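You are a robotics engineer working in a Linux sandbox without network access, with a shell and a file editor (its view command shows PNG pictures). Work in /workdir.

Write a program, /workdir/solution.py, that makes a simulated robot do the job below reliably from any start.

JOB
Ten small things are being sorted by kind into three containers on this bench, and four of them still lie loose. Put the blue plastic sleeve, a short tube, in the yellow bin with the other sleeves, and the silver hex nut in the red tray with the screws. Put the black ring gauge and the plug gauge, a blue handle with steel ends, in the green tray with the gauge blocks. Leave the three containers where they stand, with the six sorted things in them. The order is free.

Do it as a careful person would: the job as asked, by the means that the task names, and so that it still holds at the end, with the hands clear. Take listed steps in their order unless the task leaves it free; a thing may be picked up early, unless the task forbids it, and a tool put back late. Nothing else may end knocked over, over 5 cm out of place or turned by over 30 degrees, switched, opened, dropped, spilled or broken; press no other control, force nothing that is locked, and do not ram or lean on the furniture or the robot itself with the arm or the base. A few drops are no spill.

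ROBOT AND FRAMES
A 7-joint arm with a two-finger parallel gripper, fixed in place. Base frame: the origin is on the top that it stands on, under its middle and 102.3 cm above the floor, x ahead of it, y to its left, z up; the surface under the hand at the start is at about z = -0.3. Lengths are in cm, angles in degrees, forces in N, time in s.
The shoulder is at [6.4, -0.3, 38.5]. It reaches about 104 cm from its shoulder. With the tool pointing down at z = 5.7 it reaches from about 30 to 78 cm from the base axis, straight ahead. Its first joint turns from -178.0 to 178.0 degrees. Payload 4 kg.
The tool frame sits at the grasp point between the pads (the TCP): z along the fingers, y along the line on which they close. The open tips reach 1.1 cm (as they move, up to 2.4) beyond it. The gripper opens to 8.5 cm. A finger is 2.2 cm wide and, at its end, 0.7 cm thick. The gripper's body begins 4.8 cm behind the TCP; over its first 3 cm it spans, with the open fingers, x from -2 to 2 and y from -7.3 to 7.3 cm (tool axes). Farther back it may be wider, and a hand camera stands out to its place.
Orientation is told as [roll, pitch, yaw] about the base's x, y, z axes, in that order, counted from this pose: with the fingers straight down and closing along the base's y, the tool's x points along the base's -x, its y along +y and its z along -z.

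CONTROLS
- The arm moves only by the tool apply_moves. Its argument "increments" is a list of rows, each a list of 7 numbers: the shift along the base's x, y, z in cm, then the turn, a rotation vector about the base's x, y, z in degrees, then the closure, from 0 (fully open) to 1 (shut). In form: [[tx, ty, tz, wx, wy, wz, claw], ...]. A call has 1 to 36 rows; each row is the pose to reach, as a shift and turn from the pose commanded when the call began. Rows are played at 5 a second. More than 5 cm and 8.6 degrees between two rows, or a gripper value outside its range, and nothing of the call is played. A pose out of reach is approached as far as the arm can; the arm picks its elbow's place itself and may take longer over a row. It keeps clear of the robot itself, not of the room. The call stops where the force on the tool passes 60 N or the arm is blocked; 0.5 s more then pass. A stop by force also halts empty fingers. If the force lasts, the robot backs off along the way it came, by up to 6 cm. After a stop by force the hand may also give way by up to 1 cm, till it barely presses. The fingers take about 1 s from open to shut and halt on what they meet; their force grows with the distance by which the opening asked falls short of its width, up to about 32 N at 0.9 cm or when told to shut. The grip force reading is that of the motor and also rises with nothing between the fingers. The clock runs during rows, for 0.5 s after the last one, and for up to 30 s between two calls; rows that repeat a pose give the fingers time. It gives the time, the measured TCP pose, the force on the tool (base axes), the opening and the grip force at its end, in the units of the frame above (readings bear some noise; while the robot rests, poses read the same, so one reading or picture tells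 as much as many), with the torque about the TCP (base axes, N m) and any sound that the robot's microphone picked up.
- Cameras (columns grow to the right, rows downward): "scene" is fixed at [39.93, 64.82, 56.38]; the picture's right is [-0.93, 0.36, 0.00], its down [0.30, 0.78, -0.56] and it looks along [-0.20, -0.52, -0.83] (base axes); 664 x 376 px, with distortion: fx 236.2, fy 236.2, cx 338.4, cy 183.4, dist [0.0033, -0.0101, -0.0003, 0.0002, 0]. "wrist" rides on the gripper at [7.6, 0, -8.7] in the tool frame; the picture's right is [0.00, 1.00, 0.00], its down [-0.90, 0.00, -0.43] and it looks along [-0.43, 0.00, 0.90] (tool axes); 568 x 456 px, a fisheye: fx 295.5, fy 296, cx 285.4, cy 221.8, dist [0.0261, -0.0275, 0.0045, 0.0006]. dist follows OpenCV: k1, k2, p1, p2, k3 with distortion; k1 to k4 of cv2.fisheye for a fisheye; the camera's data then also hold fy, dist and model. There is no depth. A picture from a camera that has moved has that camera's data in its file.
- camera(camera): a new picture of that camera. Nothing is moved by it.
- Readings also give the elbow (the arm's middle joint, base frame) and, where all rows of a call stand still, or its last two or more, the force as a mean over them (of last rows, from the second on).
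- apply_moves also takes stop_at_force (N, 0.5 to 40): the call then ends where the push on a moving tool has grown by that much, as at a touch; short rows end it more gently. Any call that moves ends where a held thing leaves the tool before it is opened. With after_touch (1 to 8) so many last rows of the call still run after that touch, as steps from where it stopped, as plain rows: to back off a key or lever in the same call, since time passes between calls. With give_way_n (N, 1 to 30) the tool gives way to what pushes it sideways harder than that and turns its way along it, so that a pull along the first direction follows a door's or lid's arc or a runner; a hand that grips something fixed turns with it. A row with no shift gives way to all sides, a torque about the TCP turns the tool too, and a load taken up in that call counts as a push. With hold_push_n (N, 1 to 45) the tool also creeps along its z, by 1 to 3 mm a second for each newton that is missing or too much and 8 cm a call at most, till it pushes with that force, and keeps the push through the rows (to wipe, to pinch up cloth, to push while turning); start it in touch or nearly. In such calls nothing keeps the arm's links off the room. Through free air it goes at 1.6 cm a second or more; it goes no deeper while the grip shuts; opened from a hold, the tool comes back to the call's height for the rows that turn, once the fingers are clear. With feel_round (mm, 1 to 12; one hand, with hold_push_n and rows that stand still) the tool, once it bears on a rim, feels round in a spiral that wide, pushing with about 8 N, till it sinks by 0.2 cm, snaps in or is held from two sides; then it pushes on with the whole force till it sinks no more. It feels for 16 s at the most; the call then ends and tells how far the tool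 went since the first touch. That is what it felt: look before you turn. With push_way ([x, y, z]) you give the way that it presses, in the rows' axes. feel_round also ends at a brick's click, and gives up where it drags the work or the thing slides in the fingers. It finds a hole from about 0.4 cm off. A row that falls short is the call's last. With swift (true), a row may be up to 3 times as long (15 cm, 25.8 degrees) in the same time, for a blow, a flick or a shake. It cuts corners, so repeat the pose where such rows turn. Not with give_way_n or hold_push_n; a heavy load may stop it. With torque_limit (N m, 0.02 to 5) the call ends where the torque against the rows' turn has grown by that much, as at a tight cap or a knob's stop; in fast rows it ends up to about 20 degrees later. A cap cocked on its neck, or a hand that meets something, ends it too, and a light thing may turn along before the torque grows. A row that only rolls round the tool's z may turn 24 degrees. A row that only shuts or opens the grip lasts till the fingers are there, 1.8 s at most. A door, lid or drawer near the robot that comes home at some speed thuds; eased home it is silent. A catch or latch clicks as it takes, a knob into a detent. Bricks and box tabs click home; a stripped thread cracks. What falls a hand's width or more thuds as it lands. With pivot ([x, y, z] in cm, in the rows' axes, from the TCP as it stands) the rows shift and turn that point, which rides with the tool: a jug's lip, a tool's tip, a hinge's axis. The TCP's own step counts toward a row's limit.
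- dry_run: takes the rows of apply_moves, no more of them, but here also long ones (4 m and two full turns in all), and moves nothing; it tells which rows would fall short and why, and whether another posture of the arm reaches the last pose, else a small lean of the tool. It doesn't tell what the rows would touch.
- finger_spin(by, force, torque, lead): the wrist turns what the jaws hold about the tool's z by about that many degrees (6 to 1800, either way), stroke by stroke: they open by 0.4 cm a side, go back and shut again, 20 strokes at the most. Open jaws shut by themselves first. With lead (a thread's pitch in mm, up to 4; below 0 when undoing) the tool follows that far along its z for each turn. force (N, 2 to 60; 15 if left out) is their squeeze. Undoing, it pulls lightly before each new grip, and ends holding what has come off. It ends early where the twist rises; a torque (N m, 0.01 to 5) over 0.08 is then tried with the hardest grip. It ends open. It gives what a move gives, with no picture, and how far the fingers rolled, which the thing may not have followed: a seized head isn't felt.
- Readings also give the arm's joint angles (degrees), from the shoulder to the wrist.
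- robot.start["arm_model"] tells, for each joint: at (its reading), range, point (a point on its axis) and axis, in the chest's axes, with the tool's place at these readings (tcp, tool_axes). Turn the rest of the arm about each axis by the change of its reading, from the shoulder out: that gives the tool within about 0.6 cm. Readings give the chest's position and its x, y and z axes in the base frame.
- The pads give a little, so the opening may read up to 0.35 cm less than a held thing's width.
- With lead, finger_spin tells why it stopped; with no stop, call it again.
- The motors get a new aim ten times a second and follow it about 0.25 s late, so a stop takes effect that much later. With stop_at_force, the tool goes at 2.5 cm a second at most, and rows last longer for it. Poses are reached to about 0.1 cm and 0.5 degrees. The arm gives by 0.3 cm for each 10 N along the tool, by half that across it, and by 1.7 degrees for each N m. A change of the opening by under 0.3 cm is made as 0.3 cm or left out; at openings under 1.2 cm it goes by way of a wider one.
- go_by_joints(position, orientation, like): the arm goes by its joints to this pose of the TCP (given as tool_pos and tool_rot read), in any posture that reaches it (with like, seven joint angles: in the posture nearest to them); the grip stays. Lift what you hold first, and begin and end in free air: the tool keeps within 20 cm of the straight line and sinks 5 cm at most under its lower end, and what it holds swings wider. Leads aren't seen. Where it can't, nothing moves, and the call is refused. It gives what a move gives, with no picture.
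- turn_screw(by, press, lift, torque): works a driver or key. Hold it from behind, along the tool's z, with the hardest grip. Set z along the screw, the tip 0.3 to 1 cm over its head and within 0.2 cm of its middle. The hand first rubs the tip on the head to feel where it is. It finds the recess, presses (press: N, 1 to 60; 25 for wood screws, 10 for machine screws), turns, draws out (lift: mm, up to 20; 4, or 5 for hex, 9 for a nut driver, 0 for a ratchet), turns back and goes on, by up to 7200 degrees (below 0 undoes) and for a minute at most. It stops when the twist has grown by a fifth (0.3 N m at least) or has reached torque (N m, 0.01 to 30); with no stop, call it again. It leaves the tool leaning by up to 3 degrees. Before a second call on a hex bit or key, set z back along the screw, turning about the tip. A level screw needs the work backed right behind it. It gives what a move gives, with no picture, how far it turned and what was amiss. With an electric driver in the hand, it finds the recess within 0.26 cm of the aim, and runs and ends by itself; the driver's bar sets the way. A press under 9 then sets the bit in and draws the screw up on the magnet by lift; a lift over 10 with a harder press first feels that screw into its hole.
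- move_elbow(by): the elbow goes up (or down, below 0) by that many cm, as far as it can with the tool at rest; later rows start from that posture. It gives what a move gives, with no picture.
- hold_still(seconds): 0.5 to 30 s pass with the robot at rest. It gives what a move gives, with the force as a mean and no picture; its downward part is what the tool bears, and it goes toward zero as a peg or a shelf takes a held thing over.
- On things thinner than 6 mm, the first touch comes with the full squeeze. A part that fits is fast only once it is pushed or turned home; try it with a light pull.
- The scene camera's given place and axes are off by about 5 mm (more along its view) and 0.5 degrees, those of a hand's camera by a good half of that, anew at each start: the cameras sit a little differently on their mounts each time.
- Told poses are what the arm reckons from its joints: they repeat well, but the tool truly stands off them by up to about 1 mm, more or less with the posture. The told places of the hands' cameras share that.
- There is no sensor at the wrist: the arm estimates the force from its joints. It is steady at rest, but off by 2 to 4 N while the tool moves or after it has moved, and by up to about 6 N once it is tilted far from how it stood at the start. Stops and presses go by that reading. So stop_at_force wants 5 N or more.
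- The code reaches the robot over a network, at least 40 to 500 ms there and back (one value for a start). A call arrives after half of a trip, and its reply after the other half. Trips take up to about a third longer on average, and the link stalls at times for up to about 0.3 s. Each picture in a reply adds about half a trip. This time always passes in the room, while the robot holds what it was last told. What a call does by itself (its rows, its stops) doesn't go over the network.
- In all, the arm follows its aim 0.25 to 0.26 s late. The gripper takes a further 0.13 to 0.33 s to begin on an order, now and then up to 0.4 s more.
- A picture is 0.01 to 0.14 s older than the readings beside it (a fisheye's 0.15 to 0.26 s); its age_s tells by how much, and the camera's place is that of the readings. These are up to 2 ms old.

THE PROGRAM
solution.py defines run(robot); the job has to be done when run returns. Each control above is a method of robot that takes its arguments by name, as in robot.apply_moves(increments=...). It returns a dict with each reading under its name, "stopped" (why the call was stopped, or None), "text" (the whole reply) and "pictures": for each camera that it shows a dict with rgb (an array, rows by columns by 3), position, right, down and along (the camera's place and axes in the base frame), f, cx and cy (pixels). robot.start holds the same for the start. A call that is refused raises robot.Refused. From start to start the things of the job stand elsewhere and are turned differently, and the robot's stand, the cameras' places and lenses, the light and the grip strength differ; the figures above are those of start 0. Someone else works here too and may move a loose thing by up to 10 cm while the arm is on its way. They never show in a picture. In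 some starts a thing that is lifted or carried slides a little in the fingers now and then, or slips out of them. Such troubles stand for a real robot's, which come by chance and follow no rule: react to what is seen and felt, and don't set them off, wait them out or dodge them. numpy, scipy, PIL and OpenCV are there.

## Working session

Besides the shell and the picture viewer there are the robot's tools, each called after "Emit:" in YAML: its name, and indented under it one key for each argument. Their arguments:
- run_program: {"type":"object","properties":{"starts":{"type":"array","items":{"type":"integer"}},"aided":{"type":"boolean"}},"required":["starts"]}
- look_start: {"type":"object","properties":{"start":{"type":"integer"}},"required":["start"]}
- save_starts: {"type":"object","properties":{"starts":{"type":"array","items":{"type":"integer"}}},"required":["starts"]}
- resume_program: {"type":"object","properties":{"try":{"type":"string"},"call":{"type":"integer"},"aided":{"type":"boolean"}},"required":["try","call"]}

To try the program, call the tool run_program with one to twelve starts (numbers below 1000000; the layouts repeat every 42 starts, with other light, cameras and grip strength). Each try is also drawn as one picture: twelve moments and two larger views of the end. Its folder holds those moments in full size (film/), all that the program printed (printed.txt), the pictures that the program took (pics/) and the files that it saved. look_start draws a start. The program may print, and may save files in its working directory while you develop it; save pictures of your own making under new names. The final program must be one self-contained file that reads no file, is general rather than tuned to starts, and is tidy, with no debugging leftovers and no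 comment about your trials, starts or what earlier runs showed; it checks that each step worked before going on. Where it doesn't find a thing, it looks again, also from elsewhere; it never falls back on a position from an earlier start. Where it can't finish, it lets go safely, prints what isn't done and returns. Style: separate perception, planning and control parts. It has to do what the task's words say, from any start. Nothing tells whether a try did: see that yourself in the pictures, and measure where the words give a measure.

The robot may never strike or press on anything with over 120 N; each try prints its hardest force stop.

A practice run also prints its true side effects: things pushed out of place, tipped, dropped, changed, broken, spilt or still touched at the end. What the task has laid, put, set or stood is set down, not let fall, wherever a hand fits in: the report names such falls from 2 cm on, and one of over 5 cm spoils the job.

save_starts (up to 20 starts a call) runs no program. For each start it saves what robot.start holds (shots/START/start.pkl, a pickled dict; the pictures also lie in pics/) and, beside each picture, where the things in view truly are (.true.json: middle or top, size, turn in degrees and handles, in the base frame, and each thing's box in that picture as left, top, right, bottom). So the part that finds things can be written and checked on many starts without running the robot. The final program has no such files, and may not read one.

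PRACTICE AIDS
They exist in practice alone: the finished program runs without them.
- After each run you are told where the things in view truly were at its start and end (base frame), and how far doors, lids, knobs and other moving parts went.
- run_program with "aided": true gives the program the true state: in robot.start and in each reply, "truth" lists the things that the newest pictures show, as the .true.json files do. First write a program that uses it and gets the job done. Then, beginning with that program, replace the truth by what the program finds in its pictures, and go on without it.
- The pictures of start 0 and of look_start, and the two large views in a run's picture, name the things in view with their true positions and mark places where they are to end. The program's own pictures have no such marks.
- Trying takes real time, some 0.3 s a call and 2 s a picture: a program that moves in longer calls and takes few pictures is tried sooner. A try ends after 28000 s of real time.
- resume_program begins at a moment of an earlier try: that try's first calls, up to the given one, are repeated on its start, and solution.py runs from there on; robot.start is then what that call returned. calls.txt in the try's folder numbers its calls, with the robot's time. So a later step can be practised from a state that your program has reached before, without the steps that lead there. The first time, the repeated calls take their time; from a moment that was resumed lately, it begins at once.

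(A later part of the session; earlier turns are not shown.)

View /workdir/dev/m1.png

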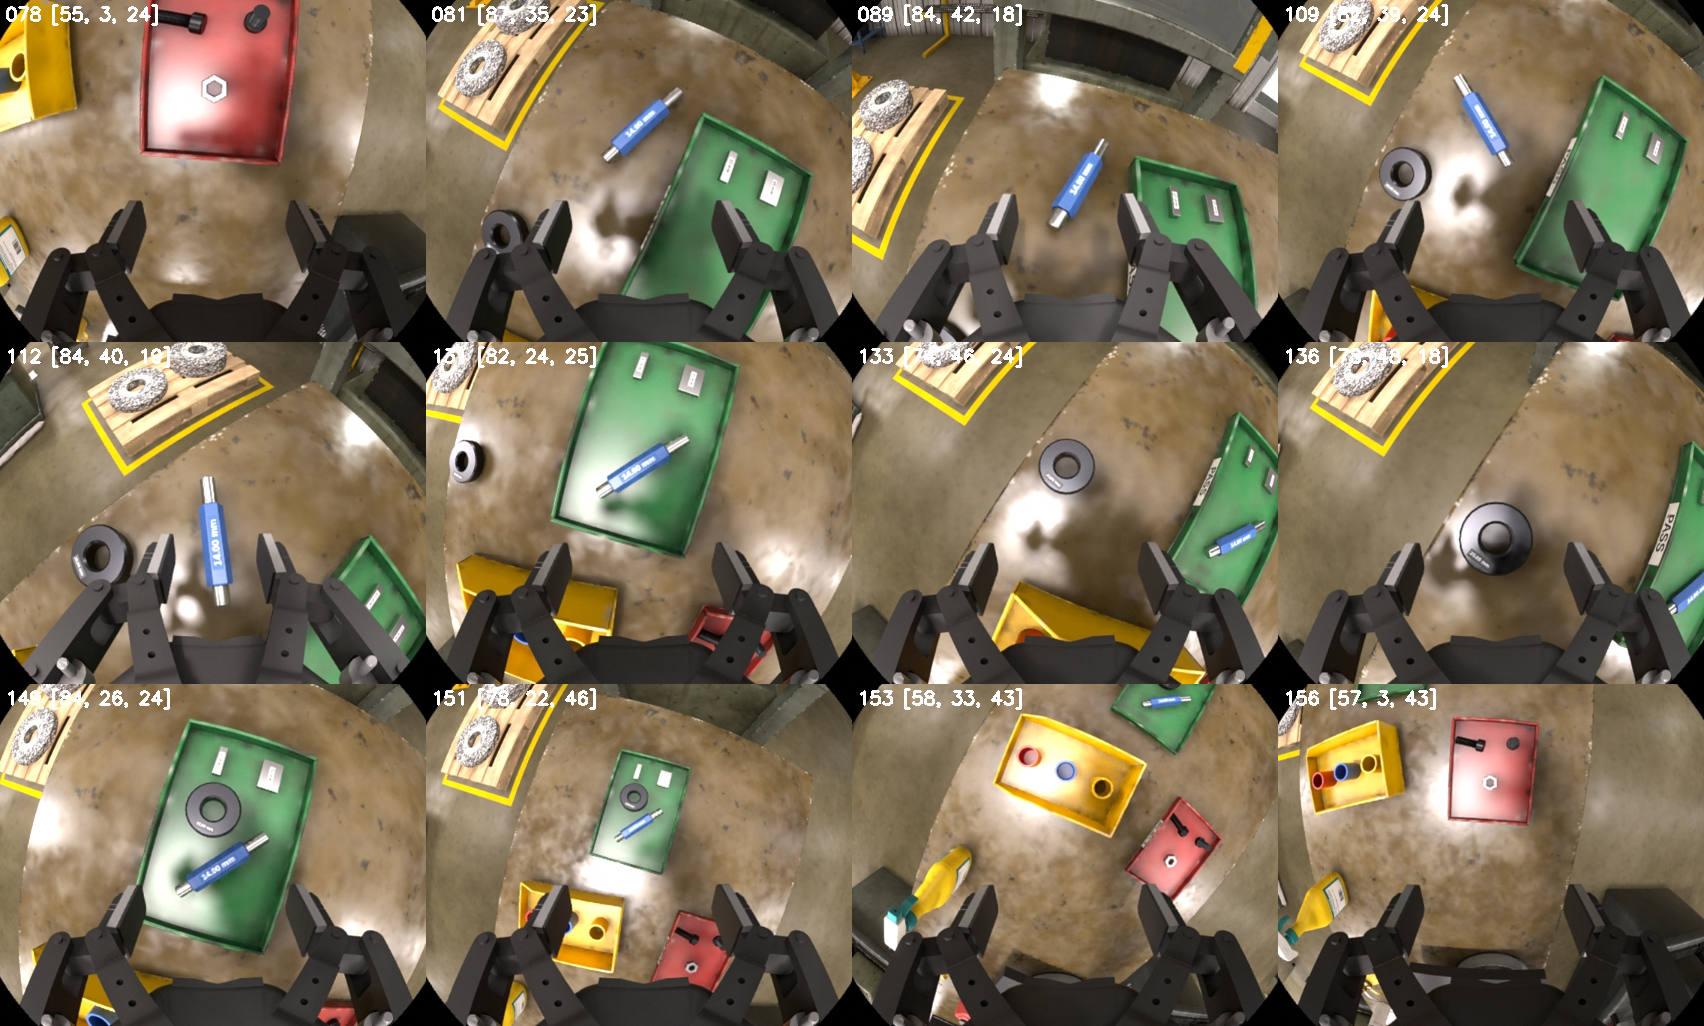

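```bash
cd /workdir && sed -n 1482,1935p solution.py
```

```text
# =============================================================================
# Control
# =============================================================================

ZERO_AXES = np.diag([-1.0, 1.0, -1.0])  # the tool's axes at roll, pitch and yaw 0


class StepFailed(Exception):
    """A step didn't do what it should; the message says how."""


class Arm:
    """Moves the robot and keeps its latest readings."""

    MOST_ROWS = 36
    TOUCH_FORCE = 7.0
    ELBOW_TOLERANCE = Kinematics.ELBOW_SWAY + 0.5
    SQUEEZE = 1.4  # how far under a part's width the fingers are asked to shut

    def __init__(self, robot, kinematics):
        self.robot = robot
        self.kinematics = kinematics
        self.reading = robot.start
        self.opening = FULL_OPENING  # as last asked

    @property
    def pose(self):
        turned = Rotation.from_euler("xyz", self.reading["tool_rot"], degrees=True).as_matrix()
        return Pose(np.array(self.reading["tool_pos"], float), turned @ ZERO_AXES)

    @property
    def width(self):
        return self.reading["width"]

    @property
    def holds_something(self):
        return self.width > self.opening + 0.4 and self.reading["finger_force"] > 5

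    @property
    def wrist_flipped(self):
        return abs(self.reading["joint angles"][4]) > 110 and self.reading["joint angles"][5] < 0

    def spheres(self):
        """The arm and the hand as they stand, as rows of x, y, z and radius."""
        position, axes = self.pose
        hand = hand_spheres(self.width)
        hand[:, :3] = position + hand[:, :3] @ axes.T
        joints = np.array([self.kinematics.shoulder, self.reading["elbow"], self.kinematics.wrist(position, axes)])
        links = np.linspace(joints[:-1], joints[1:], 10).reshape(-1, 3)
        return np.vstack([hand, np.column_stack([links, np.full(len(links), Kinematics.LINK_RADIUS)])])

    def command(self, control, **arguments):
        try:
            self.reading = control(**arguments)
        except self.robot.Refused as refusal:
            raise StepFailed(f"a move was refused: {refusal}") from refusal
        for line in self.reading["text"].splitlines():
            if "leant" in line:
                print(f"Warning: {line}.")

    def play(self, steps, **options):
        """Runs (pose, opening) steps, one a row. Returns why they were stopped, or None."""
        for first in range(0, len(steps), self.MOST_ROWS):
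            origin = self.pose
            rows = []
            for pose, self.opening in steps[first:first + self.MOST_ROWS]:
                turned = Rotation.from_matrix(pose.axes @ origin.axes.T).as_rotvec(degrees=True)
                closure = np.clip(1 - self.opening / FULL_OPENING, 0, 1)
                rows.append([float(value) for value in (*(pose.position - origin.position), *turned, closure)])
            self.command(self.robot.apply_moves, increments=rows, **options)
            stopped = self.reading["stopped"]
            if stopped:
                if "blocked" in stopped:
                    self.raise_elbow(tolerance=1.0)
                return stopped
        return None

    def follow(self, path, stride, cramped=False):
        """Runs along finely spaced poses, a stride a row, and more slowly at corners and ends.

        Where the elbow is cramped, it is brought back up sooner and more often.
        """
        most_turn, tolerance = (10 * DEG, 4.0) if cramped else (30 * DEG, self.ELBOW_TOLERANCE)
        if cramped:
            self.raise_elbow(tolerance)
        for positions, axes in self.stretches(path, most_turn):
            moves = np.diff(positions, axis=0)
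            slow = [0, len(moves)] + [k + 1 for k in range(len(moves) - 1)
                                      if np.linalg.norm(moves[k + 1] - moves[k]) > 0.6]
            steps, last = [], 0
            for k in range(1, len(positions)):
                ahead = min(k + 1, len(moves))
                if (min(abs(k - corner) for corner in slow) <= 1
                        or np.linalg.norm(positions[ahead] - positions[last]) > stride
                        or angle_between(axes[ahead], axes[last]) > 8 * DEG):
                    steps.append((Pose(positions[k], axes[k]), self.opening))
                    last = k
            stopped = self.play(steps)
            if stopped:
                raise StepFailed(f"the move was stopped: {stopped}")
            position, reached = self.pose
            if np.linalg.norm(position - positions[-1]) > 1.0 or angle_between(reached, axes[-1]) > 5 * DEG:
                raise StepFailed("the arm fell short of its aim")
            self.raise_elbow(tolerance)

    def stretches(self, path, most_turn):
        """Cuts a path wherever, low over the bench, the hand has turned enough to make the elbow drift."""
        positions, axes = path
        turns = np.linalg.norm(np.diff(self.kinematics.to_states(positions, axes)[:, [3, 5]], axis=0), axis=1)
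        drift = np.cumsum(turns * (self.kinematics.wrist(positions, axes)[1:, 2] < SAFE_HEIGHT + 8))
        cuts = [0, *(np.flatnonzero(np.diff(drift // most_turn)[:-3]) + 1), len(turns)]
        return [Pose(positions[first:last + 1], axes[first:last + 1]) for first, last in zip(cuts, cuts[1:])]

    def slide(self, goal, stride, guarded=False):
        """A short straight move; a guarded one ends at a touch. Returns why it stopped, or None."""
        start = self.pose.position
        count = max(int(np.ceil(np.linalg.norm(goal.position - start) / stride)), 1)
        steps = [(Pose(position, goal.axes), self.opening)
                 for position in np.linspace(start, goal.position, count + 1)[1:]]
        return self.play(steps, **({"stop_at_force": self.TOUCH_FORCE} if guarded else {}))

    def shift(self, by, stride, guarded=False):
        return self.slide(Pose(self.pose.position + by, self.pose.axes), stride, guarded)

    def set_opening(self, opening):
        if abs(opening - self.opening) > 0.05:
            self.play([(self.pose, opening)] * 2)

    def grip(self, grasp):
        """Shuts the fingers in stages, with the hand following so that their tips keep their height."""
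        steps, pose = [], grasp.pose_at(grasp.opening)
        for opening in np.linspace(grasp.opening, grasp.width + Planner.LAST_GAP, 4)[1:]:
            following = grasp.pose_at(opening)
            if np.linalg.norm(following.position - pose.position) > 0.03:
                steps += [(pose, opening), (following, opening), (following, opening)]
                pose = following
        self.play(steps + [(pose, grasp.width - self.SQUEEZE)] * 3)

    def raise_elbow(self, tolerance=ELBOW_TOLERANCE):
        """Brings a drifted elbow back up to where the planner takes it to be."""
        highest = self.kinematics.elbow(self.kinematics.wrist(*self.pose))
        if np.linalg.norm(highest - self.reading["elbow"]) > tolerance:
            self.command(self.robot.move_elbow, by=float(highest[2] - self.reading["elbow"][2] + 5))

    def unwind(self):
        """Rolls the hand on the spot till its last joint is about in the middle of its range."""
        position, axes = self.pose
        rolls = np.linspace(0, self.reading["joint angles"][6] * DEG, 13)[1:]
        stopped = self.play([(Pose(position, axes @ turn("z", roll)), self.opening) for roll in rolls])
        if stopped:
            raise StepFailed(f"the move was stopped: {stopped}")
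        self.raise_elbow()

    def unflip_wrist(self):
        """Takes the plain posture again; the hand has to be in free air, nearly in line with the forearm."""
        like = list(self.reading["joint angles"])
        like[4:] = 0.0, -like[5], 0.0
        self.command(self.robot.go_by_joints, position=list(self.reading["tool_pos"]),
                     orientation=list(self.reading["tool_rot"]), like=like)


class Cameras:
    """Takes pictures, with the hand camera's place corrected."""

    def __init__(self, robot, arm):
        self.robot, self.arm = robot, arm
        first = Picture(robot.start["pictures"]["wrist"], arm.spheres())
        self.error = hand_camera_error(first, arm.pose, arm.width)
        self.mount = (first.position - arm.pose.position) @ arm.pose.axes + self.error

    def take(self, camera):
        reply = self.robot.camera(camera=camera)
        data = dict(reply["pictures"][camera])
        if camera == "wrist":
            data["position"] = data["position"] + self.arm.pose.axes @ self.error
        return Picture(data, self.arm.spheres())


# =============================================================================
# The job
# =============================================================================

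class OutOfMeans(StepFailed):
    """A step failed in a way that trying again at once won't mend."""


class Job:
    HIGH_VIEW = 44.0   # the camera's distance for a look around
    CLOSE_VIEW = 24.0  # and for measuring a part
    ROUNDS = 3
    ATTEMPTS = 7
    MOST_LOOKS = 12

    def __init__(self, robot):
        self.kinematics = Kinematics(robot.start)
        self.arm = Arm(robot, self.kinematics)
        self.cameras = Cameras(robot, self.arm)
        self.scene = Scene()
        self.planner = Planner(self.kinematics, self.scene, self.cameras.mount)
        self.held = None          # the grasp with which the hand has a part
        self.failed_grasps = {name: [] for name in PARTS}
        self.doubted = set()      # the parts that have failed the last check before a grasp
        self.undone = list(PARTS)

    def run(self):
        self.arm.follow(self.planner.way_to_free_air(self.arm.pose), 3.0)
        self.arm.unwind()
        self.survey()
        self.feel_bench()
        for _ in range(self.ROUNDS):
            waiting = list(self.undone)
            while waiting:
                name = self.planner.next_part(waiting)
                waiting.remove(name)
                self.sort(name)
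            self.inspect()
            if not self.undone:
                return

    # ---- looking ----

    def look(self, target, close=False, unlike=(), slant=0.0):
        distance, lowest = (self.CLOSE_VIEW, self.scene.bench_z + 10) if close else (self.HIGH_VIEW, SAFE_HEIGHT)
        pose = self.planner.view(target, distance, lowest, unlike, slant)
        if pose is None:
            raise StepFailed("there is no view of the place")
        self.go(pose)
        if self.arm.wrist_flipped:
            self.mend_posture()
            self.go(pose)
        self.arm.set_opening(FULL_OPENING)
        return self.cameras.take("wrist")

    def try_look(self, target, **how):
        """A picture of a place, or None where the hand can't bring the camera there."""
        try:
            return self.look(target, **how)
        except StepFailed as trouble:
            print(f"Looking around: {trouble}.")
            self.let_go()
            return None

    def survey(self):
        """Looks over the bench from a safe height, till all things have been seen from nearby."""
        looks = []
        for camera in ("scene", "wrist"):
            self.scene.add_to_survey(self.cameras.take(camera))
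        for _ in range(self.MOST_LOOKS + 4):
            target, slant = self.planner.survey_target(self.arm.pose.position, looks)
            if target is None:
                break
            picture = self.try_look(target, slant=slant)
            looks.append((target, picture))
            if picture:
                self.scene.add_to_survey(picture)
        missing = [name for name in CONTAINERS if name not in self.scene.containers]
        if missing:
            raise OutOfMeans(f"not found: the {' and the '.join(missing)}")

    def feel_bench(self):
        """Finds the bench's height by touching bare spots till two of them agree."""
        self.arm.set_opening(0)
        spots, heights = [], []
        for _ in range(self.ATTEMPTS):
            spot = self.planner.bare_spot(spots)
            if spot is None:
                break
            spots.append(spot.position)
            try:
                height = self.touch(spot)
            except StepFailed as trouble:
                print(f"Feeling for the bench: {trouble}.")
                self.let_go()
                continue
            agreeing = [earlier for earlier in heights if abs(earlier - height) < 0.3]
            if agreeing:
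                self.scene.close_survey(np.mean([*agreeing, height]))
                return
            heights.append(height)
        raise OutOfMeans("the bench wasn't felt where it should be")

    def touch(self, spot):
        """The height at which the shut fingers meet the bench, about at a pose."""
        position, axes = spot
        self.go(Pose(position + UP * 6, axes))
        touched = (self.arm.slide(Pose(position + UP * 1.5, axes), 0.5, guarded=True)
                   or self.arm.slide(Pose(position - UP * 2.5, axes), 0.15, guarded=True))
        height = self.arm.pose.position[2] - tip_reach(0)
        self.arm.slide(Pose(position + UP * 6, axes), 2.0)
        if not touched:
            raise StepFailed("the fingers met nothing")
        return height

    def locate(self, name):
        """A part as a fresh, close picture shows it; where it isn't seen, looks again from elsewhere."""
        searched, cameras, last_place = [], [], None
        for _ in range(self.MOST_LOOKS):
            sighting = self.scene.best_sightings.get(name)
            if sighting is None:
                if not searched:
                    self.scene.update(self.cameras.take("scene"))
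                target = self.planner.search_spot(last_place, searched)
                picture = self.try_look(target, unlike=cameras)
                searched.append((target, picture))
                if picture:
                    self.scene.update(picture)
                continue
            place = sighting.part.foot
            last_place = place if last_place is None else last_place
            close = sighting.pixel_size <= Scene.SHARP
            try:
                picture = self.look(sighting.part.middle, close, cameras)
            finally:
                self.scene.forget(name, near=place)
            self.scene.update(picture)
            part = self.scene.parts.get(name)
            if part and close and np.linalg.norm(part.foot - place) < 4.0:
                return part
            cameras.append(picture.position)
        raise OutOfMeans("it wasn't found")

    def inspect(self):
        """Looks over the containers once more and notes which parts aren't in theirs."""
        places = [container.foot for container in self.scene.containers.values()]
        for place in sorted(places, key=lambda one: np.linalg.norm(one - self.arm.pose.position)):
            picture = self.try_look(place)
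            if picture:
                self.scene.update(picture)
        self.undone = self.scene.unsorted()

    # ---- moving parts ----

    def sort(self, name):
        """Works at a part till a picture shows it in its container, or the attempts run out."""
        for _ in range(self.ATTEMPTS):
            try:
                part = self.locate(name)
                if self.scene.is_sorted(part):
                    self.undone.remove(name)
                    return
                self.move_part(part)
            except StepFailed as trouble:
                print(f"The {name}: {trouble}.")
                self.let_go()
                if isinstance(trouble, OutOfMeans):
                    return

    def move_part(self, part):
        """Carries a part to its container or, where no grasp allows that, slides it to a handier spot."""
        failed = self.failed_grasps[part.name]
        container = self.scene.containers[part.kind.home]
        transfer = self.planner.transfer(part, container, failed)
        plan = transfer or self.planner.relocation(part, failed)
        if plan is None:
            raise OutOfMeans("the hand can't get at it")
        grasp, placement = plan
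        grasp = self.pick(part, grasp)
        if transfer:
            if self.arm.slide(grasp.raised(Planner.LIFT), 1.0) or not self.arm.holds_something:
                raise StepFailed("it didn't come up with the hand")
            self.go(placement.hover())
            self.set_down(placement, container)
        else:
            self.follow(self.planner.straight_path(self.arm.pose, placement.pose), 1.0)
        self.arm.set_opening(placement.opening)
        self.held = None
        self.scene.expect(placement.part)
        self.arm.slide(placement.hover(), 1.5)

    def pick(self, part, grasp):
        """Comes over a part, checks that it still lies there, and grips it. Returns the grasp as made."""
        tried = self.failed_grasps[part.name]
        tried.append(grasp)
        self.arm.set_opening(grasp.opening)
        self.go(grasp.raised(Planner.APPROACH))
        picture = self.cameras.take("wrist")
        seen = find_again(part, picture, askew=part.perch > 0 or part.name in self.doubted)
        if seen is None:
            if part.name not in self.doubted:
                tried.clear()
            self.doubted.add(part.name)
            self.scene.expect(part)
            self.scene.update(picture)
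            raise StepFailed("it no longer lies where it was seen")
        # This picture tells best where the part lies between the fingers.
        shift, closing = seen.foot - part.foot, grasp.pose.axes[:, 1] * [1, 1, 0]
        grasp = grasp.shifted((shift + closing * (shift @ closing)) / 2)
        goal = grasp.pose_at(grasp.opening)
        self.arm.slide(goal, 0.5, guarded=True)
        if np.linalg.norm(self.arm.pose.position - goal.position) > 0.5:
            raise StepFailed("the fingers met something on their way down")
        self.arm.grip(grasp)
        self.held = grasp
        if abs(self.arm.width - grasp.width) > 0.55:
            raise StepFailed(f"the fingers shut to {self.arm.width:.1f} cm, not to its width")
        tried.pop()
        return grasp

    def set_down(self, placement, container):
        """Lowers the held part till the container's floor bears it."""
        position, axes = placement.pose
        if not self.arm.slide(Pose(position + UP * 0.8, axes), 0.5, guarded=True):
            self.arm.slide(Pose(position - UP * 0.8, axes), 0.2, guarded=True)
        if not self.arm.holds_something:
            raise StepFailed("it left the fingers on the way")
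        if self.arm.pose.position[2] - position[2] > min(placement.part.height + placement.part.perch - 0.3, 2.8):
            container.note_taken(placement.part.foot)
            self.arm.slide(placement.hover(), 1.5)
            raise StepFailed("it met something above the container's floor")

    def let_go(self):
        """After a failed step: sets down what is still held, opens the fingers and draws the hand back."""
        grasp = self.held
        if grasp and self.arm.holds_something and self.arm.pose.position[2] > grasp.pose.position[2] + 0.5:
            try:
                self.go(grasp.raised(Planner.LIFT))
            except StepFailed as trouble:
                print(f"Taking the {grasp.part.name} back: {trouble}.")
            if self.arm.holds_something:
                self.arm.shift(UP * (grasp.pose.position[2] - 1.0 - self.arm.pose.position[2]), 0.3, guarded=True)
        if grasp:
            self.held = None
            self.scene.expect(replace(grasp.part, foot=self.scene.resting_point(self.arm.pose.position)))
            if self.arm.holds_something:
                self.arm.set_opening(min(self.arm.width + Planner.RELEASE_GAP, FULL_OPENING))
        if self.arm.pose.position[2] < SAFE_HEIGHT + 8:
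            self.arm.slide(self.planner.way_back(self.arm.pose, self.arm.width), 1.0)

    # ---- moving the hand ----

    def go(self, goal):
        path = self.planner.path(self.arm.pose, goal, self.arm.width, self.held)
        if path is None:
            raise StepFailed("there is no clear way for the hand")
        self.follow(path, 3.0 if self.held else 4.5)

    def follow(self, path, stride):
        self.arm.follow(path, stride, self.planner.cramps_elbow(path))

    def mend_posture(self):
        self.go(self.planner.outstretched_pose())
        self.arm.unflip_wrist()


def run(robot):
    job = Job(robot)
    try:
        job.run()
    except StepFailed as trouble:
        print(f"Stopping: {trouble}.")
        with contextlib.suppress(StepFailed):
            job.let_go()
    for name in job.undone:
        print(f"Not done: the {name} isn't in the {PARTS[name].home}.")
```

```bash
cd /workdir && sed -n 79,128p solution.py && sed -n 344,362p solution.py && sed -n 500,523p solution.py && sed -n 575,605p solution.py && sed -n 711,728p solution.py && sed -n 879,984p solution.py
```

```text
# =============================================================================
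# The robot's shape
# =============================================================================

FULL_OPENING = 8.5
PAD_HALF_WIDTH, PAD_THICKNESS, PAD_LENGTH = 1.1, 0.7, 3.7
# The robot's own stand: its plate, its foot, the arm's column and the post.
STAND = [Solid(1.0, 4.2, 0, 10.7, 17.5, 0, 6.5, 10.2), Solid(0, 0, 0, 11.0, 11.0, 11.0, -2.0, 7.0),
         Solid(6.0, 0, 0, 5.0, 5.0, 5.0, 10.0, 30.0), Solid(6.0, 0, 0, 7.0, 7.0, 7.0, 28.0, 44.0),
         Solid(-6.5, 17.0, 0, 4.0, 4.0, 4.0, 10.0, 120.0)]


def tip_reach(opening):
    """How far the finger tips reach beyond the TCP; they swing forward as they shut."""
    return np.sqrt(5.75 ** 2 - (opening / 2 - 0.55) ** 2) - 3.3


def tip_drop(axes, opening):
    """How far the lowest corner of the finger tips lies below the TCP."""
    slope = axes[..., 2, :]
    return (np.abs(slope[..., 0]) * PAD_HALF_WIDTH - slope[..., 2] * tip_reach(opening)
            + np.abs(slope[..., 1]) * (opening / 2 + PAD_THICKNESS))


def finger_spheres(opening):
    """The ends of the fingers, as rows of x, y, z and radius in the tool frame."""
    side, tip = opening / 2, tip_reach(opening)
    one = [(x, side + 0.35, tip - back, 0.38) for x in (-0.8, 0, 0.8) for back in (0.3, 1.0)]
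    one += [(x, side + 0.65, tip - back, 0.7) for x in (-0.5, 0.5) for back in (1.7, 2.7)]
    return np.vstack([one, np.multiply(one, [1, -1, 1, 1])])


def body_spheres(opening):
    """The rest of the hand: linkage, palm, wrist and cameras."""
    side, tip = opening / 2, tip_reach(opening)
    knuckle = np.array([side + 2.2, tip - 4.9])
    crank = np.array([5.2 + 0.1 * opening, -6.9 - 0.27 * opening])
    one = [(0, side + 1.3, tip - 3.4, 1.2), (0, 2.0, -8.7, 2.8), (6.0, 3.0, -15.3, 2.2)]
    one += [(0, *(knuckle + share * (crank - knuckle)), 1.5) for share in (0, 0.33, 0.67, 1)]
    one += [(x, side + 0.9, tip - 4.7, 1.0) for x in (-1.2, 1.2)]
    one += [(x, side / 2 + 1.1, tip / 2 - 6.4, 1.1) for x in (-1.1, 1.1)]
    middle = [(8.3, 0, -10.2, 2.5), (6.0, 0, -15.3, 2.2)]
    middle += [(0, 0, z, 4.2) for z in np.arange(-11.5, -26, -2.5)]
    return np.vstack([one, np.multiply(one, [1, -1, 1, 1]), middle])


def hand_spheres(opening):
    return np.vstack([body_spheres(opening), finger_spheres(opening)])


class Picture:
    """A camera's picture, with its geometry, its colours and edges, and what the robot hides in it."""

    def __init__(self, data, robot_spheres):
        self.position = np.array(data["position"], float)
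        self.axes = np.column_stack([data["right"], data["down"], data["along"]])
        self.focal = np.array([data["f"], data["fy"]], np.float32)
        self.centre = np.array([data["cx"], data["cy"]], np.float32)
        self.distortion = [float(value) for value in data["dist"]]
        self.from_hand = data["model"] == "fisheye"
        rgb = np.asarray(data["rgb"], np.float32) / 255
        self.lab = cv2.cvtColor(rgb, cv2.COLOR_RGB2Lab)
        self.colours = colour_masks(rgb)
        self.glare = glare_mask(rgb)
        self.size = rgb.shape[1::-1]
        self.sparse_rays = self.rays(np.dstack(np.meshgrid(*(np.arange(1.5, side, 4) for side in self.size))))
        self.usable = self.unhidden(robot_spheres)
        self.layers = {}

    def support(self, pictures, feet, yaws, slack):
        """For each pose, its agreement with several pictures; the sharper and fuller views count more."""
        scores, shares = np.transpose([self.agreement(picture, feet, yaws, slack) for picture in pictures], (1, 0, 2))
        weights = (shares.mean(axis=1) + 1e-3) ** 2 / [picture.pixel_size(feet[0]) ** 2 for picture in pictures]
        return np.average(scores, axis=0, weights=weights)

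    def fit(self, pictures, foot, spread):
        """The foot, yaw and score of the best match within about so far of a guess."""
        yaw, step = 0.0, spread / 3
        count = int(np.ceil(self.symmetry / min(1.5 * step / self.size, 20 * DEG)))
        shifts, turns = np.arange(-3, 4) * step, np.linspace(0, self.symmetry, max(count, 1), endpoint=False)
        while True:
            x, y, swing = combinations(shifts, shifts, turns)
            feet = foot + np.column_stack([x, y, np.zeros_like(x)])
            score = self.support(pictures, feet, yaw + swing, max(step, 0.1))
            foot, yaw = feet[score.argmax()], yaw + swing[score.argmax()]
            if step < 0.07 or score.max() < 0.12:
                return foot, yaw, score.max()
            step /= 2.2
            shifts = np.arange(-2, 3) * step
            turns = 1.5 * shifts / self.size if self.symmetry else [0]


@functools.cache
    peaks = (response == cv2.dilate(response, np.ones((11, 11)))) & (response > 0.1)
    return list(grid[peaks][np.argsort(-response[peaks])[:most]])


def matches(outline, pictures, guesses, bench_z, least_score):
    """The feet and yaws of the good fits near some guesses, best first, each from the nearest pictures of it."""
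    fits = []
    for guess in guesses:
        showing = [picture for picture in pictures if picture.slant(guess) >= outline.least_slant
                   and picture.shows(guess + 0.5 * outline.size * AROUND).sum() > 1]
        showing.sort(key=lambda picture: picture.pixel_size(guess))
        done = any(np.linalg.norm((foot - guess)[:2]) < 0.3 * outline.size for foot, _, _ in fits)
        if showing and not done and np.linalg.norm(guess) < WORK_RADIUS:
            foot, yaw, _ = outline.fit(showing[:4], np.array([*guess[:2], bench_z]), 0.65 * outline.size)
            # Judged loosely, as the cameras' places and the bench's height may be a little off.
            fits.append((foot, yaw, outline.support(showing[:4], foot[None], [yaw], 1.2)[0]))
    found = []
    for foot, yaw, score in sorted(fits, key=lambda fit: -fit[2]):
        if score > least_score and all(np.linalg.norm(foot - better) > 1.5 * outline.size for better, _ in found):
            found.append((foot, yaw))
    return found


def find_container(name, pictures, bench_z, known):
    """The container that best fits the pictures, starting from the newest one and from what is known."""
    kind = CONTAINERS[name]
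    guesses = blob_places(pictures[-1], kind.colour, bench_z + kind.height / 2, 50) + ([known.foot] if known else [])
    found = matches(container_outline(name), pictures, guesses, bench_z, 0.45)
    return Container(name, *found[0]) if found else None


    def update(self, picture):
        if picture.from_hand:
            for container in self.containers.values():
                self.follow_container(container, picture)
        self.notice_parts(picture)

    def follow_container(self, known, picture):
        """Notes where a container now stands, if a picture clearly shows that it has been moved."""
        def agreement(container):
            outline = container_outline(container.name)
            return np.ravel(outline.agreement(picture, container.foot[None], [container.yaw], 0.3))

        score, share = agreement(known)
        found = share > 0.5 and score < 0.45 and find_container(known.name, [picture], self.bench_z, known)
        if found and agreement(found)[0] > max(score + 0.25, 0.5) and np.linalg.norm(found.foot - known.foot) < 20:
            known.foot, known.yaw = found.foot, known.yaw + wrap(found.yaw - known.yaw, np.pi)

    def notice_parts(self, picture):
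class Kinematics:
    """The arm as shoulder, elbow and wrist, with the elbow at its highest."""

    NEAREST_WRIST = 25.0
    MOST_SPIN = 150 * DEG
    SWEEP = (-150 * DEG, 120 * DEG)  # the bearings between the first joint's limit and the stand's post
    ELBOW_SWAY = 6.5  # how far the elbow is let drift from its highest place
    WIDEST_SWIVEL = 65 * DEG  # how far it may swing round the line from shoulder to wrist while the hand turns
    LINK_RADIUS, ELBOW_RADIUS = 6.0, 7.5

    def __init__(self, start):
        model = start["arm_model"]
        points = np.array(model["point"])
        self.shoulder = np.array(start["chest position"]) + [*points[0, :2], points[1, 2]]
        self.upper_arm = np.linalg.norm(points[3] - points[1])
        self.forearm = np.linalg.norm(points[5] - points[3])
        self.hand = np.linalg.norm(np.array(model["tcp"]) - points[5])

    def bearing(self, positions):
        offset = positions - self.shoulder
        return np.arctan2(offset[..., 1], offset[..., 0])

    def within_sweep(self, positions):
        bearing = self.bearing(positions)
        return (self.SWEEP[0] < bearing) & (bearing < self.SWEEP[1])

    def arc(self, first, last):
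        """States that lead from one to another round the arm's column."""
        states = np.linspace(first, last, 9)
        ends = states[[0, -1], :3]
        radii = np.linspace(*np.linalg.norm((ends - self.shoulder)[:, :2], axis=1), len(states))
        outward = turn("z", np.linspace(*self.bearing(ends), len(states)))[:, :, 0]
        states[1:-1, :2] = (self.shoulder + outward * np.maximum(radii, self.NEAREST_WRIST + 12)[:, None])[1:-1, :2]
        return states

    def wrist(self, positions, axes):
        return positions - self.hand * axes[..., 2]

    def elbow(self, wrist, sway=0.0):
        """The elbow at its highest place, or swayed so far from there along its circle."""
        span = np.linalg.norm(wrist - self.shoulder, axis=-1, keepdims=True)
        line = (wrist - self.shoulder) / span
        over = UP - line * line[..., 2:]
        over /= np.linalg.norm(over, axis=-1, keepdims=True) + 1e-9
        cos = (self.upper_arm ** 2 + span ** 2 - self.forearm ** 2) / (2 * self.upper_arm * span)
        cos = np.clip(cos, -1, 1)
        radius = self.upper_arm * np.sqrt(1 - cos ** 2)
        swivel = np.clip(sway / (radius + 1e-9), -self.WIDEST_SWIVEL, self.WIDEST_SWIVEL)
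        outward = np.cos(swivel) * over + np.sin(swivel) * np.cross(over, line)
        return self.shoulder + self.upper_arm * cos * line + radius * outward

    def link_spheres(self, positions, axes, sways):
        """Centres and radii of spheres along the outer upper arm and the forearm, for some sways of the elbow."""
        wrist = self.wrist(positions, axes)
        spheres = [(elbow + share * (end - elbow), np.interp(share, [0.2, 0.5], [self.ELBOW_RADIUS, self.LINK_RADIUS]))
                   for elbow in (self.elbow(wrist, sway) for sway in sways)
                   for end, shares in ((self.shoulder, np.linspace(0.1, 0.45, 4)), (wrist, np.linspace(0, 1, 8)))
                   for share in shares]
        centres, radii = zip(*spheres)
        return np.stack(centres, axis=1), np.array(radii)

    def to_states(self, positions, axes):
        """Poses as position, lean (two angles) and spin, counted in the arm's own upright plane."""
        local = turn("z", -self.bearing(positions)) @ axes
        hinge = np.cross(-UP, local[..., 2])
        sine = np.linalg.norm(hinge, axis=-1, keepdims=True)
        lean = hinge / (sine + 1e-9) * np.arctan2(sine, -local[..., 2:, 2])
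        spun = DOWN @ Rotation.from_rotvec(-lean).as_matrix() @ local
        spin = np.arctan2(spun[..., 1, :1], spun[..., 0, :1])
        return np.concatenate([positions, lean[..., :2], spin], axis=-1)

    def to_poses(self, states):
        positions = states[..., :3]
        lean = Rotation.from_rotvec(states[..., 3:] * [1, 1, 0]).as_matrix()
        return Pose(positions, turn("z", self.bearing(positions)) @ lean @ DOWN @ turn("z", states[..., 5]))

    def spare_reach(self, positions, axes):
        """By how much the wrist stays within the outer and the inner limit of its reach."""
        offset = self.wrist(positions, axes) - self.shoulder
        outer = self.upper_arm + self.forearm - np.linalg.norm(offset, axis=-1)
        return outer, np.linalg.norm(offset[..., :2], axis=-1) - self.NEAREST_WRIST

    def wrist_angles(self, positions, axes):
        """How far the forearm rolls, the wrist bends, in all and downward, and the hand rolls."""
        wrist = self.wrist(positions, axes)
        forearm, hinge = (wrist - self.elbow(wrist)) / self.forearm, -turn("z", self.bearing(wrist))[..., 1]
        local = np.stack([np.cross(hinge, forearm), hinge, forearm], axis=-2) @ axes
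        forearm_roll = np.arctan2(local[..., 1, 2], local[..., 0, 2])
        hand_roll = np.arctan2(local[..., 2, 1], -local[..., 2, 0]) + forearm_roll - wrap(forearm_roll, np.pi)
        bend, droop = np.arccos(np.clip(local[..., 2, 2], -1, 1)), np.arctan2(-local[..., 0, 2], local[..., 2, 2])
        return wrap(forearm_roll, np.pi), bend, droop, np.abs(wrap(hand_roll))

    def strain(self, positions, axes):
        """The cost of poses near the arm's limits; endless beyond them."""
        outer, inner = self.spare_reach(positions, axes)
        forearm_roll, bend, droop, hand_roll = self.wrist_angles(positions, axes)
        spin = np.abs(self.to_states(positions, axes)[..., 5])
        cost = tightness(outer, 2.5, 0.2) + 0.5 * tightness(inner, 2.5, 0.3)
        cost += 0.6 * (np.maximum(spin, hand_roll) / self.MOST_SPIN) ** 3 + 0.15 * forearm_roll ** 2
        cost += 2 * tightness(np.pi - hand_roll, 40 * DEG, 0)
        cost += np.clip(1 - droop / (20 * DEG), 0, 1.3) ** 2  # passing a straight wrist makes the elbow swing
        swept = self.within_sweep(positions) & self.within_sweep(self.wrist(positions, axes))
        return np.where(swept & (spin <= self.MOST_SPIN) & (bend <= 108 * DEG), cost, np.inf)


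@dataclass
```

```bash
cd /workdir && sed -n 985,1072p solution.py && sed -n 1130,1353p solution.py; ls shots | tr '\n' ' '
```

```text
class Grasp:
    part: Part           # the part as it lies once the fingers have shut on it
    pose: Pose           # where the fingers shut
    way_out: np.ndarray  # the line on which the hand comes and goes
    width: float         # of the part between the pads
    opening: float       # on the way in
    tip_height: float    # of the tips over what the part rests on
    firm: bool           # whether it is good for carrying, not just for sliding
    cost: float

    def pose_at(self, opening):
        """The grasp's pose, drawn back as far as wider fingers need to keep off the floor."""
        position, axes = self.pose
        sunk = self.part.foot[2] + self.tip_height - (position[2] - tip_drop(axes, opening))
        return self.raised(max(sunk, 0))

    def raised(self, height):
        return Pose(self.pose.position + self.way_out * height / self.way_out[2], self.pose.axes)

    def shifted(self, by):
        return replace(self, part=replace(self.part, foot=self.part.foot + by),
                       pose=Pose(self.pose.position + by, self.pose.axes))

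    def load(self):
        """The held part as spheres in the tool frame."""
        spheres = self.part.spheres()
        spheres[:, :3] = (spheres[:, :3] - self.pose.position) @ self.pose.axes
        return spheres


# Many grasps of one part, a row for each.
GraspTable = namedtuple("GraspTable", "foot yaw position axes slant way_out width span tip_height by_flats firm cost")


@dataclass
class Placement:
    part: Part      # the part as it will lie
    pose: Pose      # where the fingers open
    rise: float     # how far over that pose the way down begins
    opening: float  # on the way out
    cost: float

    def hover(self):
        return Pose(self.pose.position + UP * self.rise, self.pose.axes)


class Planner:
    """Chooses views, grasps, placements and paths among the things of a scene."""

    APPROACH = 5.0      # the height from which the hand comes down on a part
    LIFT = 3.0          # the height to which it first takes the part up
    LAST_GAP = 0.4      # the play around a part before the fingers grip it
    RELEASE_GAP = 1.1   # the play with which they leave it
    # With the hand this far out and no farther to the left, even a wide swing of the elbow misses the stand's post.
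    FREE_RADIUS, FREE_BEARING = 55.0, 60 * DEG

    def __init__(self, kinematics, scene, camera_mount):
        self.kinematics = kinematics
        self.scene = scene
        self.camera_mount = camera_mount

    def gaps(self, positions, axes, opening, ignore=None, load=None):
        """The gaps that the hand, its load and the arm leave: a row for each obstacle, a column for each pose."""
        solids = STAND + self.scene.solids(ignore)
        body = body_spheres(opening)
        spheres = np.vstack([body, finger_spheres(opening)] + ([] if load is None else [load]))
        points = place_points(spheres, positions, axes)
        gaps = [(distances - spheres[:, 3]).min(axis=1) for distances in distances_to_each(solids, points)]
        gaps += self.link_gaps(positions, axes, solids, [-Kinematics.ELBOW_SWAY, Kinematics.ELBOW_SWAY])
        # The bench's height is better known than any outline, so a gap to it counts double.
        over_bench = (points[:, :len(body), 2] - body[:, 3]).min(axis=1) - self.scene.bench_z
        return np.array(gaps + [2 * over_bench])

    def clearance(self, positions, axes, opening, ignore=None, load=None):
        return self.gaps(positions, axes, opening, ignore, load).min(axis=0)

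    def link_gaps(self, positions, axes, solids, sways):
        centres, radii = self.kinematics.link_spheres(positions, axes, sways)
        tall = [solid for solid in solids if solid.top > 6]
        return [(distances - radii).min(axis=1) for distances in distances_to_each(tall, centres)]

    def cramps_elbow(self, path):
        """Whether a wide swing of the elbow would bring the arm near something on the bench."""
        gaps = self.link_gaps(*path, self.scene.solids(), [-20, -12, 12, 20])
        return np.min(gaps, initial=np.inf) < 2.0

    # ---- views ----


    # ---- grasps ----

    @staticmethod
    def grasp_options(part):
        """Columns of heading, pitch, roll, twist, shift and rise.

        The hand pitches about the line on which it closes and rolls about the level line across
        that. A lying part may be met at a twist, which the shutting fingers take out, and at a
        shift from its middle. One that leans on a rim may be taken higher up, to clear the rim.
        """
        pitches = np.arange(-80, 81, 10 if part.perch else 5)
        if not part.lying:
            angles, shifts = (np.arange(0, 360, 10), pitches, [-10, 0, 10], [0]), [0]
        elif part.name == "plug gauge":
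            angles = ([0, 180], pitches, np.arange(-30, 31, 10), np.arange(-35, 36, 7))
            shifts = [-2.4, -1.0, 0, 1.0, 2.4]
        else:
            angles, shifts = ([0, 90, 180, 270], pitches, [-20, -10, 0, 10, 20], [-20, -10, 0, 10, 20]), [0]
        *angles, shift, rise = combinations(*angles, shifts, [-0.4, 0.3, 0.8] if part.perch else [0])
        return (*(angle * DEG for angle in angles), shift, rise)

    def grasp_table(self, part):
        """All the ways to grasp a part, with what they cost before obstacles are counted."""
        heading, pitch, roll, twist, shift, rise = self.grasp_options(part)
        rolled = turn("z", part.yaw + heading + twist) @ turn("x", roll)
        axes = rolled @ turn("y", pitch) @ DOWN
        way_out = (rolled @ turn("y", pitch * np.abs(pitch) / (100 * DEG)))[:, :, 2]
        width, span = self.width_and_span(part, heading, pitch, twist)
        by_flats = (part.name == "plug gauge") & (roll != 0)  # the tips barely reach these, so they go in snugly
        tip_height = np.where(by_flats, 0.1, max(0.2, part.height - 3.0)) + rise
        drop = np.maximum(tip_drop(axes, width), tip_drop(axes, width + self.LAST_GAP))
        spots = part.middle + np.outer(shift, turn("z", part.yaw)[:, 0])
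        positions = self.centre_pads(part, spots, rolled, axes, part.foot[2] + tip_height + drop)
        feet = spots - shift[:, None] * turn("z", part.yaw + twist)[:, :, 0] - UP * part.height / 2
        firm = (np.maximum(np.abs(roll), np.abs(twist)) < 25 * DEG) & (np.abs(shift) + np.abs(roll) / (20 * DEG) < 1.6)

        cost = (self.kinematics.strain(positions, axes) + (pitch / (45 * DEG)) ** 2 + (twist / (18 * DEG)) ** 2
                + np.abs(roll) / ((20 if part.lying else 6) * DEG) + np.abs(shift) / 2 + 3 * np.maximum(rise, 0))
        if part.kind.sides and not part.lying:
            cost += 0.5 * (wrap(heading, 60 * DEG) / (30 * DEG)) ** 2
        if part.perch and not part.lying:
            cost += 4 * np.cos(part.yaw + heading - part.rim) ** 2  # only along the rim do its sides stay upright
        cost[span >= FULL_OPENING - 0.9] = np.inf
        return GraspTable(feet, part.yaw + twist, positions, axes, np.column_stack([pitch, roll]), way_out,
                          width, span, tip_height, by_flats, firm, cost)

    def grasps(self, part, failed=(), firm_only=True):
        """Yields the best grasp of a part for each slant of the hand, cheapest first."""
        table = self.grasp_table(part)
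        cost = table.cost + sum(angle_between(table.axes, earlier.pose.axes) < 20 * DEG for earlier in failed)
        usable = np.isfinite(cost) & (table.firm | (not firm_only))
        # They queue by the room around the shut fingers; the way in is worked out for those that come first.
        queue, slants = [], set()
        for width in np.unique(table.width[usable]):
            rows = np.flatnonzero(usable & (table.width == width))
            gaps = self.clearance(table.position[rows], table.axes[rows], width + self.LAST_GAP, part.name)
            queue += [(total, row, None) for total, row in zip(cost[rows] + 6 * tightness(gaps, 2.0, 0.1), rows)]
        heapq.heapify(queue)
        while queue and np.isfinite(queue[0][0]):
            total, row, grasp = heapq.heappop(queue)
            one = GraspTable(*(column[row] for column in table))
            if (*one.slant, one.width) in slants:
                continue
            if grasp:
                slants.add((*one.slant, one.width))
                yield replace(grasp, cost=total)
                continue
            grasp = Grasp(replace(part, foot=one.foot, yaw=one.yaw), Pose(one.position, one.axes), one.way_out,
                          one.width, one.span, one.tip_height, one.firm, cost[row])
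            grasp = self.with_play(grasp, (1.3, 1.0) if one.by_flats else (2.4, 1.7, 1.1, 0.8))
            heapq.heappush(queue, (max(total, grasp.cost), row, grasp))

    def with_play(self, grasp, plays):
        """A grasp widened by the play that best suits the room on the way in; the first is liked best."""
        options = []
        for play in plays:
            opening = min(grasp.opening + play, FULL_OPENING)
            way = np.linspace(grasp.pose_at(opening).position, grasp.raised(self.APPROACH).position, 6)
            gap = self.clearance(way, np.array([grasp.pose.axes] * len(way)), opening, grasp.part.name).min()
            cost = grasp.cost + 6 * tightness(gap, 2.0, 0.1) + 0.9 * (plays[0] - play) ** 2
            options.append(replace(grasp, opening=opening, cost=cost))
            if gap > 2.0 or gap < -1.0:
                break
        return min(options, key=lambda option: option.cost)

    @staticmethod
    def width_and_span(part, heading, pitch, twist):
        """The part's width between the pads, and the opening that just passes over it."""
        by_ends = part.lying & (np.abs(np.sin(heading)) > 0.5)
        width = np.where(by_ends, part.kind.length, part.kind.diameter)
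        covered = 2.2 + 2.6 * np.abs(np.sin(pitch))
        return width, width / np.cos(twist) + covered * np.abs(np.tan(twist))

    @staticmethod
    def centre_pads(part, spots, rolled, axes, heights):
        """TCP positions at given heights that centre the pads' overlap with the part on its spots."""
        positions = spots + rolled[:, :, 2] * ((heights - spots[:, 2]) / rolled[:, 2, 2])[:, None]
        tip = tip_reach(part.kind.diameter)
        pad = np.column_stack(combinations(np.linspace(-1, 1, 7) * PAD_HALF_WIDTH, [0],
                                           np.linspace(tip - PAD_LENGTH, tip, 12)))
        points = place_points(pad, positions, axes)
        overlap = points[..., 2] < part.foot[2] + part.height
        along = np.einsum("npk,nk->np", points - spots[:, None], rolled[:, :, 0])
        middle = (along * overlap).sum(axis=1) / np.maximum(overlap.sum(axis=1), 1)
        return positions - rolled[:, :, 0] * middle[:, None]

    def next_part(self, names):
        """The first of the named parts, unless one that lies close by it is easier to take."""
        parts = self.scene.parts
        if names[0] not in parts:
            return names[0]
        place = parts[names[0]].foot
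        close = [name for name in names if name in parts and np.linalg.norm(parts[name].foot - place) < 11]
        return min(close, key=lambda name: next((grasp.cost for grasp in self.grasps(parts[name])), np.inf))

    # ---- placements ----

    @staticmethod
    def ways_to_rest(grasp):
        """Yields a grasp as it is, and turned in ways in which the part can be set down too; with costs.

        A flat part may touch down on one edge, which gains reach. One that has fallen over is best stood up.
        """
        part, (position, axes) = grasp.part, grasp.pose
        fallen = part.lying and part.name != "plug gauge"
        yield grasp, 3.0 * fallen
        if not part.lying and part.height < part.radius:
            for tilt in (-14 * DEG, 14 * DEG):
                tilted = Rotation.from_rotvec(axes[:, 1] * tilt).as_matrix()
                middle = part.middle + UP * part.radius * abs(np.sin(tilt))
                yield replace(grasp, pose=Pose(middle + tilted @ (position - part.middle), tilted @ axes)), 4.0
        if fallen and grasp.width == part.kind.diameter:
            for sense in (-1, 1):
                tumble = Rotation.from_rotvec(turn("z", part.yaw)[:, 1] * sense * np.pi / 2).as_matrix()
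                upright = replace(part, lying=False)
                pose = Pose(upright.middle + tumble @ (position - part.middle), tumble @ axes)
                sunk = part.foot[2] + 0.1 + tip_drop(pose.axes, grasp.width) - pose.position[2]
                if pose.axes[2, 2] < -0.5 and sunk < 0.9:
                    yield replace(grasp, part=upright, pose=Pose(pose.position + UP * max(sunk, 0), pose.axes)), 0.0

    def placement(self, grasp, container):
        """The best way to set a grasped part down on a free patch of a container's floor, or None."""
        kind, part = container.kind, grasp.part
        x, y, swing = combinations(np.arange(-10, 11), np.arange(-6, 7), np.arange(0, 360, 10) * DEG)
        feet = container.to_base(np.column_stack([x, y, np.full(len(x), kind.floor)]))
        positions, axes = self.carried_to(grasp, feet, swing)
        load = grasp.load()
        points = place_points(load, positions, axes)
        to_walls = (container.depth_inside(points) - load[:, 3]).min(axis=1)
        others = container.contents + self.scene.part_solids(part.name)
        to_others = (distance_to_solids(others, points) - load[:, 3]).min(axis=1)
        cost = (self.kinematics.strain(positions, axes) + 4 * tightness(to_walls, 2.0, 0.4)
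                + 5 * tightness(to_others, 2.5, 0.3))
        cost += 0.3 * (12 - np.hypot(x, y)) if self.scene.more_to_come(part) else 0.02 * np.hypot(x, y)
        opening = min(grasp.width + self.RELEASE_GAP, FULL_OPENING)
        rise = kind.height - kind.floor + 2.0
        shifts = np.outer(np.linspace(0, 1, 4) ** 1.5 * rise, UP)
        best, total = cheapest(cost, lambda some: 6 * tightness(np.minimum.reduce(
            [self.clearance(positions[some] + shift, axes[some], opening, part.name) for shift in shifts]), 2.0, 0.1))
        if best is None:
            return None
        return Placement(replace(part, foot=feet[best], yaw=part.yaw + swing[best]),
                         Pose(positions[best], axes[best]), rise, opening, total)

    @staticmethod
    def carried_to(grasp, feet, swing):
        """The hand's poses with its part on other spots, swung about the upright."""
        swung = turn("z", swing)
        return Pose(feet + swung @ (grasp.pose.position - grasp.part.foot), swung @ grasp.pose.axes)

    def transfer(self, part, container, failed=()):
        """The grasp and the placement that are best together, or None."""
        best, best_cost = None, np.inf
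        for count, grasp in enumerate(self.grasps(part, failed)):
            if best and (count >= 24 or grasp.cost + 0.5 > best_cost):
                break
            for resting, extra in self.ways_to_rest(grasp):
                placement = self.placement(resting, container) if grasp.cost + extra < best_cost else None
                if placement and grasp.cost + extra + placement.cost < best_cost:
                    best, best_cost = (grasp, placement), grasp.cost + extra + placement.cost
        return best

    def relocation(self, part, failed=()):
        """A grasp and a placement that slide an awkward part to where it is easier to take, or None."""
        distance, way, swing = combinations([0, 2, 4, 6, 9, 12], np.arange(0, 360, 20) * DEG,
                                            np.arange(-60, 61, 15) * DEG)
        moves = turn("z", way)[:, :, 0] * distance[:, None]
        ease = self.awkwardness(part, part.foot + moves, swing)
        gain = self.awkwardness(part, part.foot[None], np.zeros(1))[0] - ease
        ease += distance / 30 + np.abs(swing) / 4
        ease[(gain < 0.3) | (self.scene.beyond_known_bench(part.foot + moves) > 2)] = np.inf
        best, best_cost = None, np.inf
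        for grasp in itertools.islice(self.grasps(part, failed, firm_only=False), 8):
            load = grasp.load()
            least = min(self.clearance(*self.carried_to(grasp, part.foot[None], np.zeros(1)),
                                       grasp.width, part.name, load)[0] - 0.1, 0.5)

            def sweep_cost(some):
                on_the_way = [self.carried_to(grasp, part.foot + share * moves[some], share * swing[some])
                              for share in np.linspace(0.125, 1, 8)]
                return np.maximum.reduce([
                    self.kinematics.strain(*poses)
                    + 3 * tightness(self.clearance(*poses, grasp.width, part.name, load), 1.5, least)
                    for poses in on_the_way])

            index, cost = cheapest(ease, sweep_cost, batch=60)
            if grasp.cost + cost < best_cost:
                foot, best_cost = part.foot + moves[index], grasp.cost + cost
                best = grasp, Placement(replace(part, foot=foot, yaw=grasp.part.yaw + swing[index]),
                                        self.carried_to(grasp, foot, swing[index]), self.LIFT,
                                        grasp.width + self.LAST_GAP, cost)
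        return best

    def awkwardness(self, part, feet, swing):
        """How hard a part would be to take on other spots, for lack of reach or of room."""
        offset = (feet - self.kinematics.shoulder)[:, :2]
        distance = np.linalg.norm(offset, axis=1)
        crosswise = np.abs(np.sin(part.yaw + swing - self.kinematics.bearing(feet))) * part.lying
        handy = self.kinematics.upper_arm + self.kinematics.forearm + (0 if part.name == "sleeve" else 10)
        room = distance_to_solids(STAND + self.scene.solids(part.name), feet[:, None] + np.outer([1, 6, 12], UP))
        return (np.maximum(distance + 12 * crosswise - handy, 0) / 3 + np.maximum(22 - distance, 0) / 5
                + 3 * tightness(room - part.radius, np.array([4, 8, 9]), -np.inf).sum(axis=1))

0 1 10 11 12 12616 12619 12658 12661 12700 12703 12742 12745 12784 12787 12826 12829 12868 12871 12910 12913 12952 12955 12994 12997 13 14 15 16 17 18 19 2 20 21 21001 21011 21015 21024 21043 21053 21057 21066 21085 21095 21099 21108 21127 21137 21141 21150 21169 21179 21183 21192 22 23 24 25 26 27 28 29 3 4 5 6 7 8 8416 8419 9 
```

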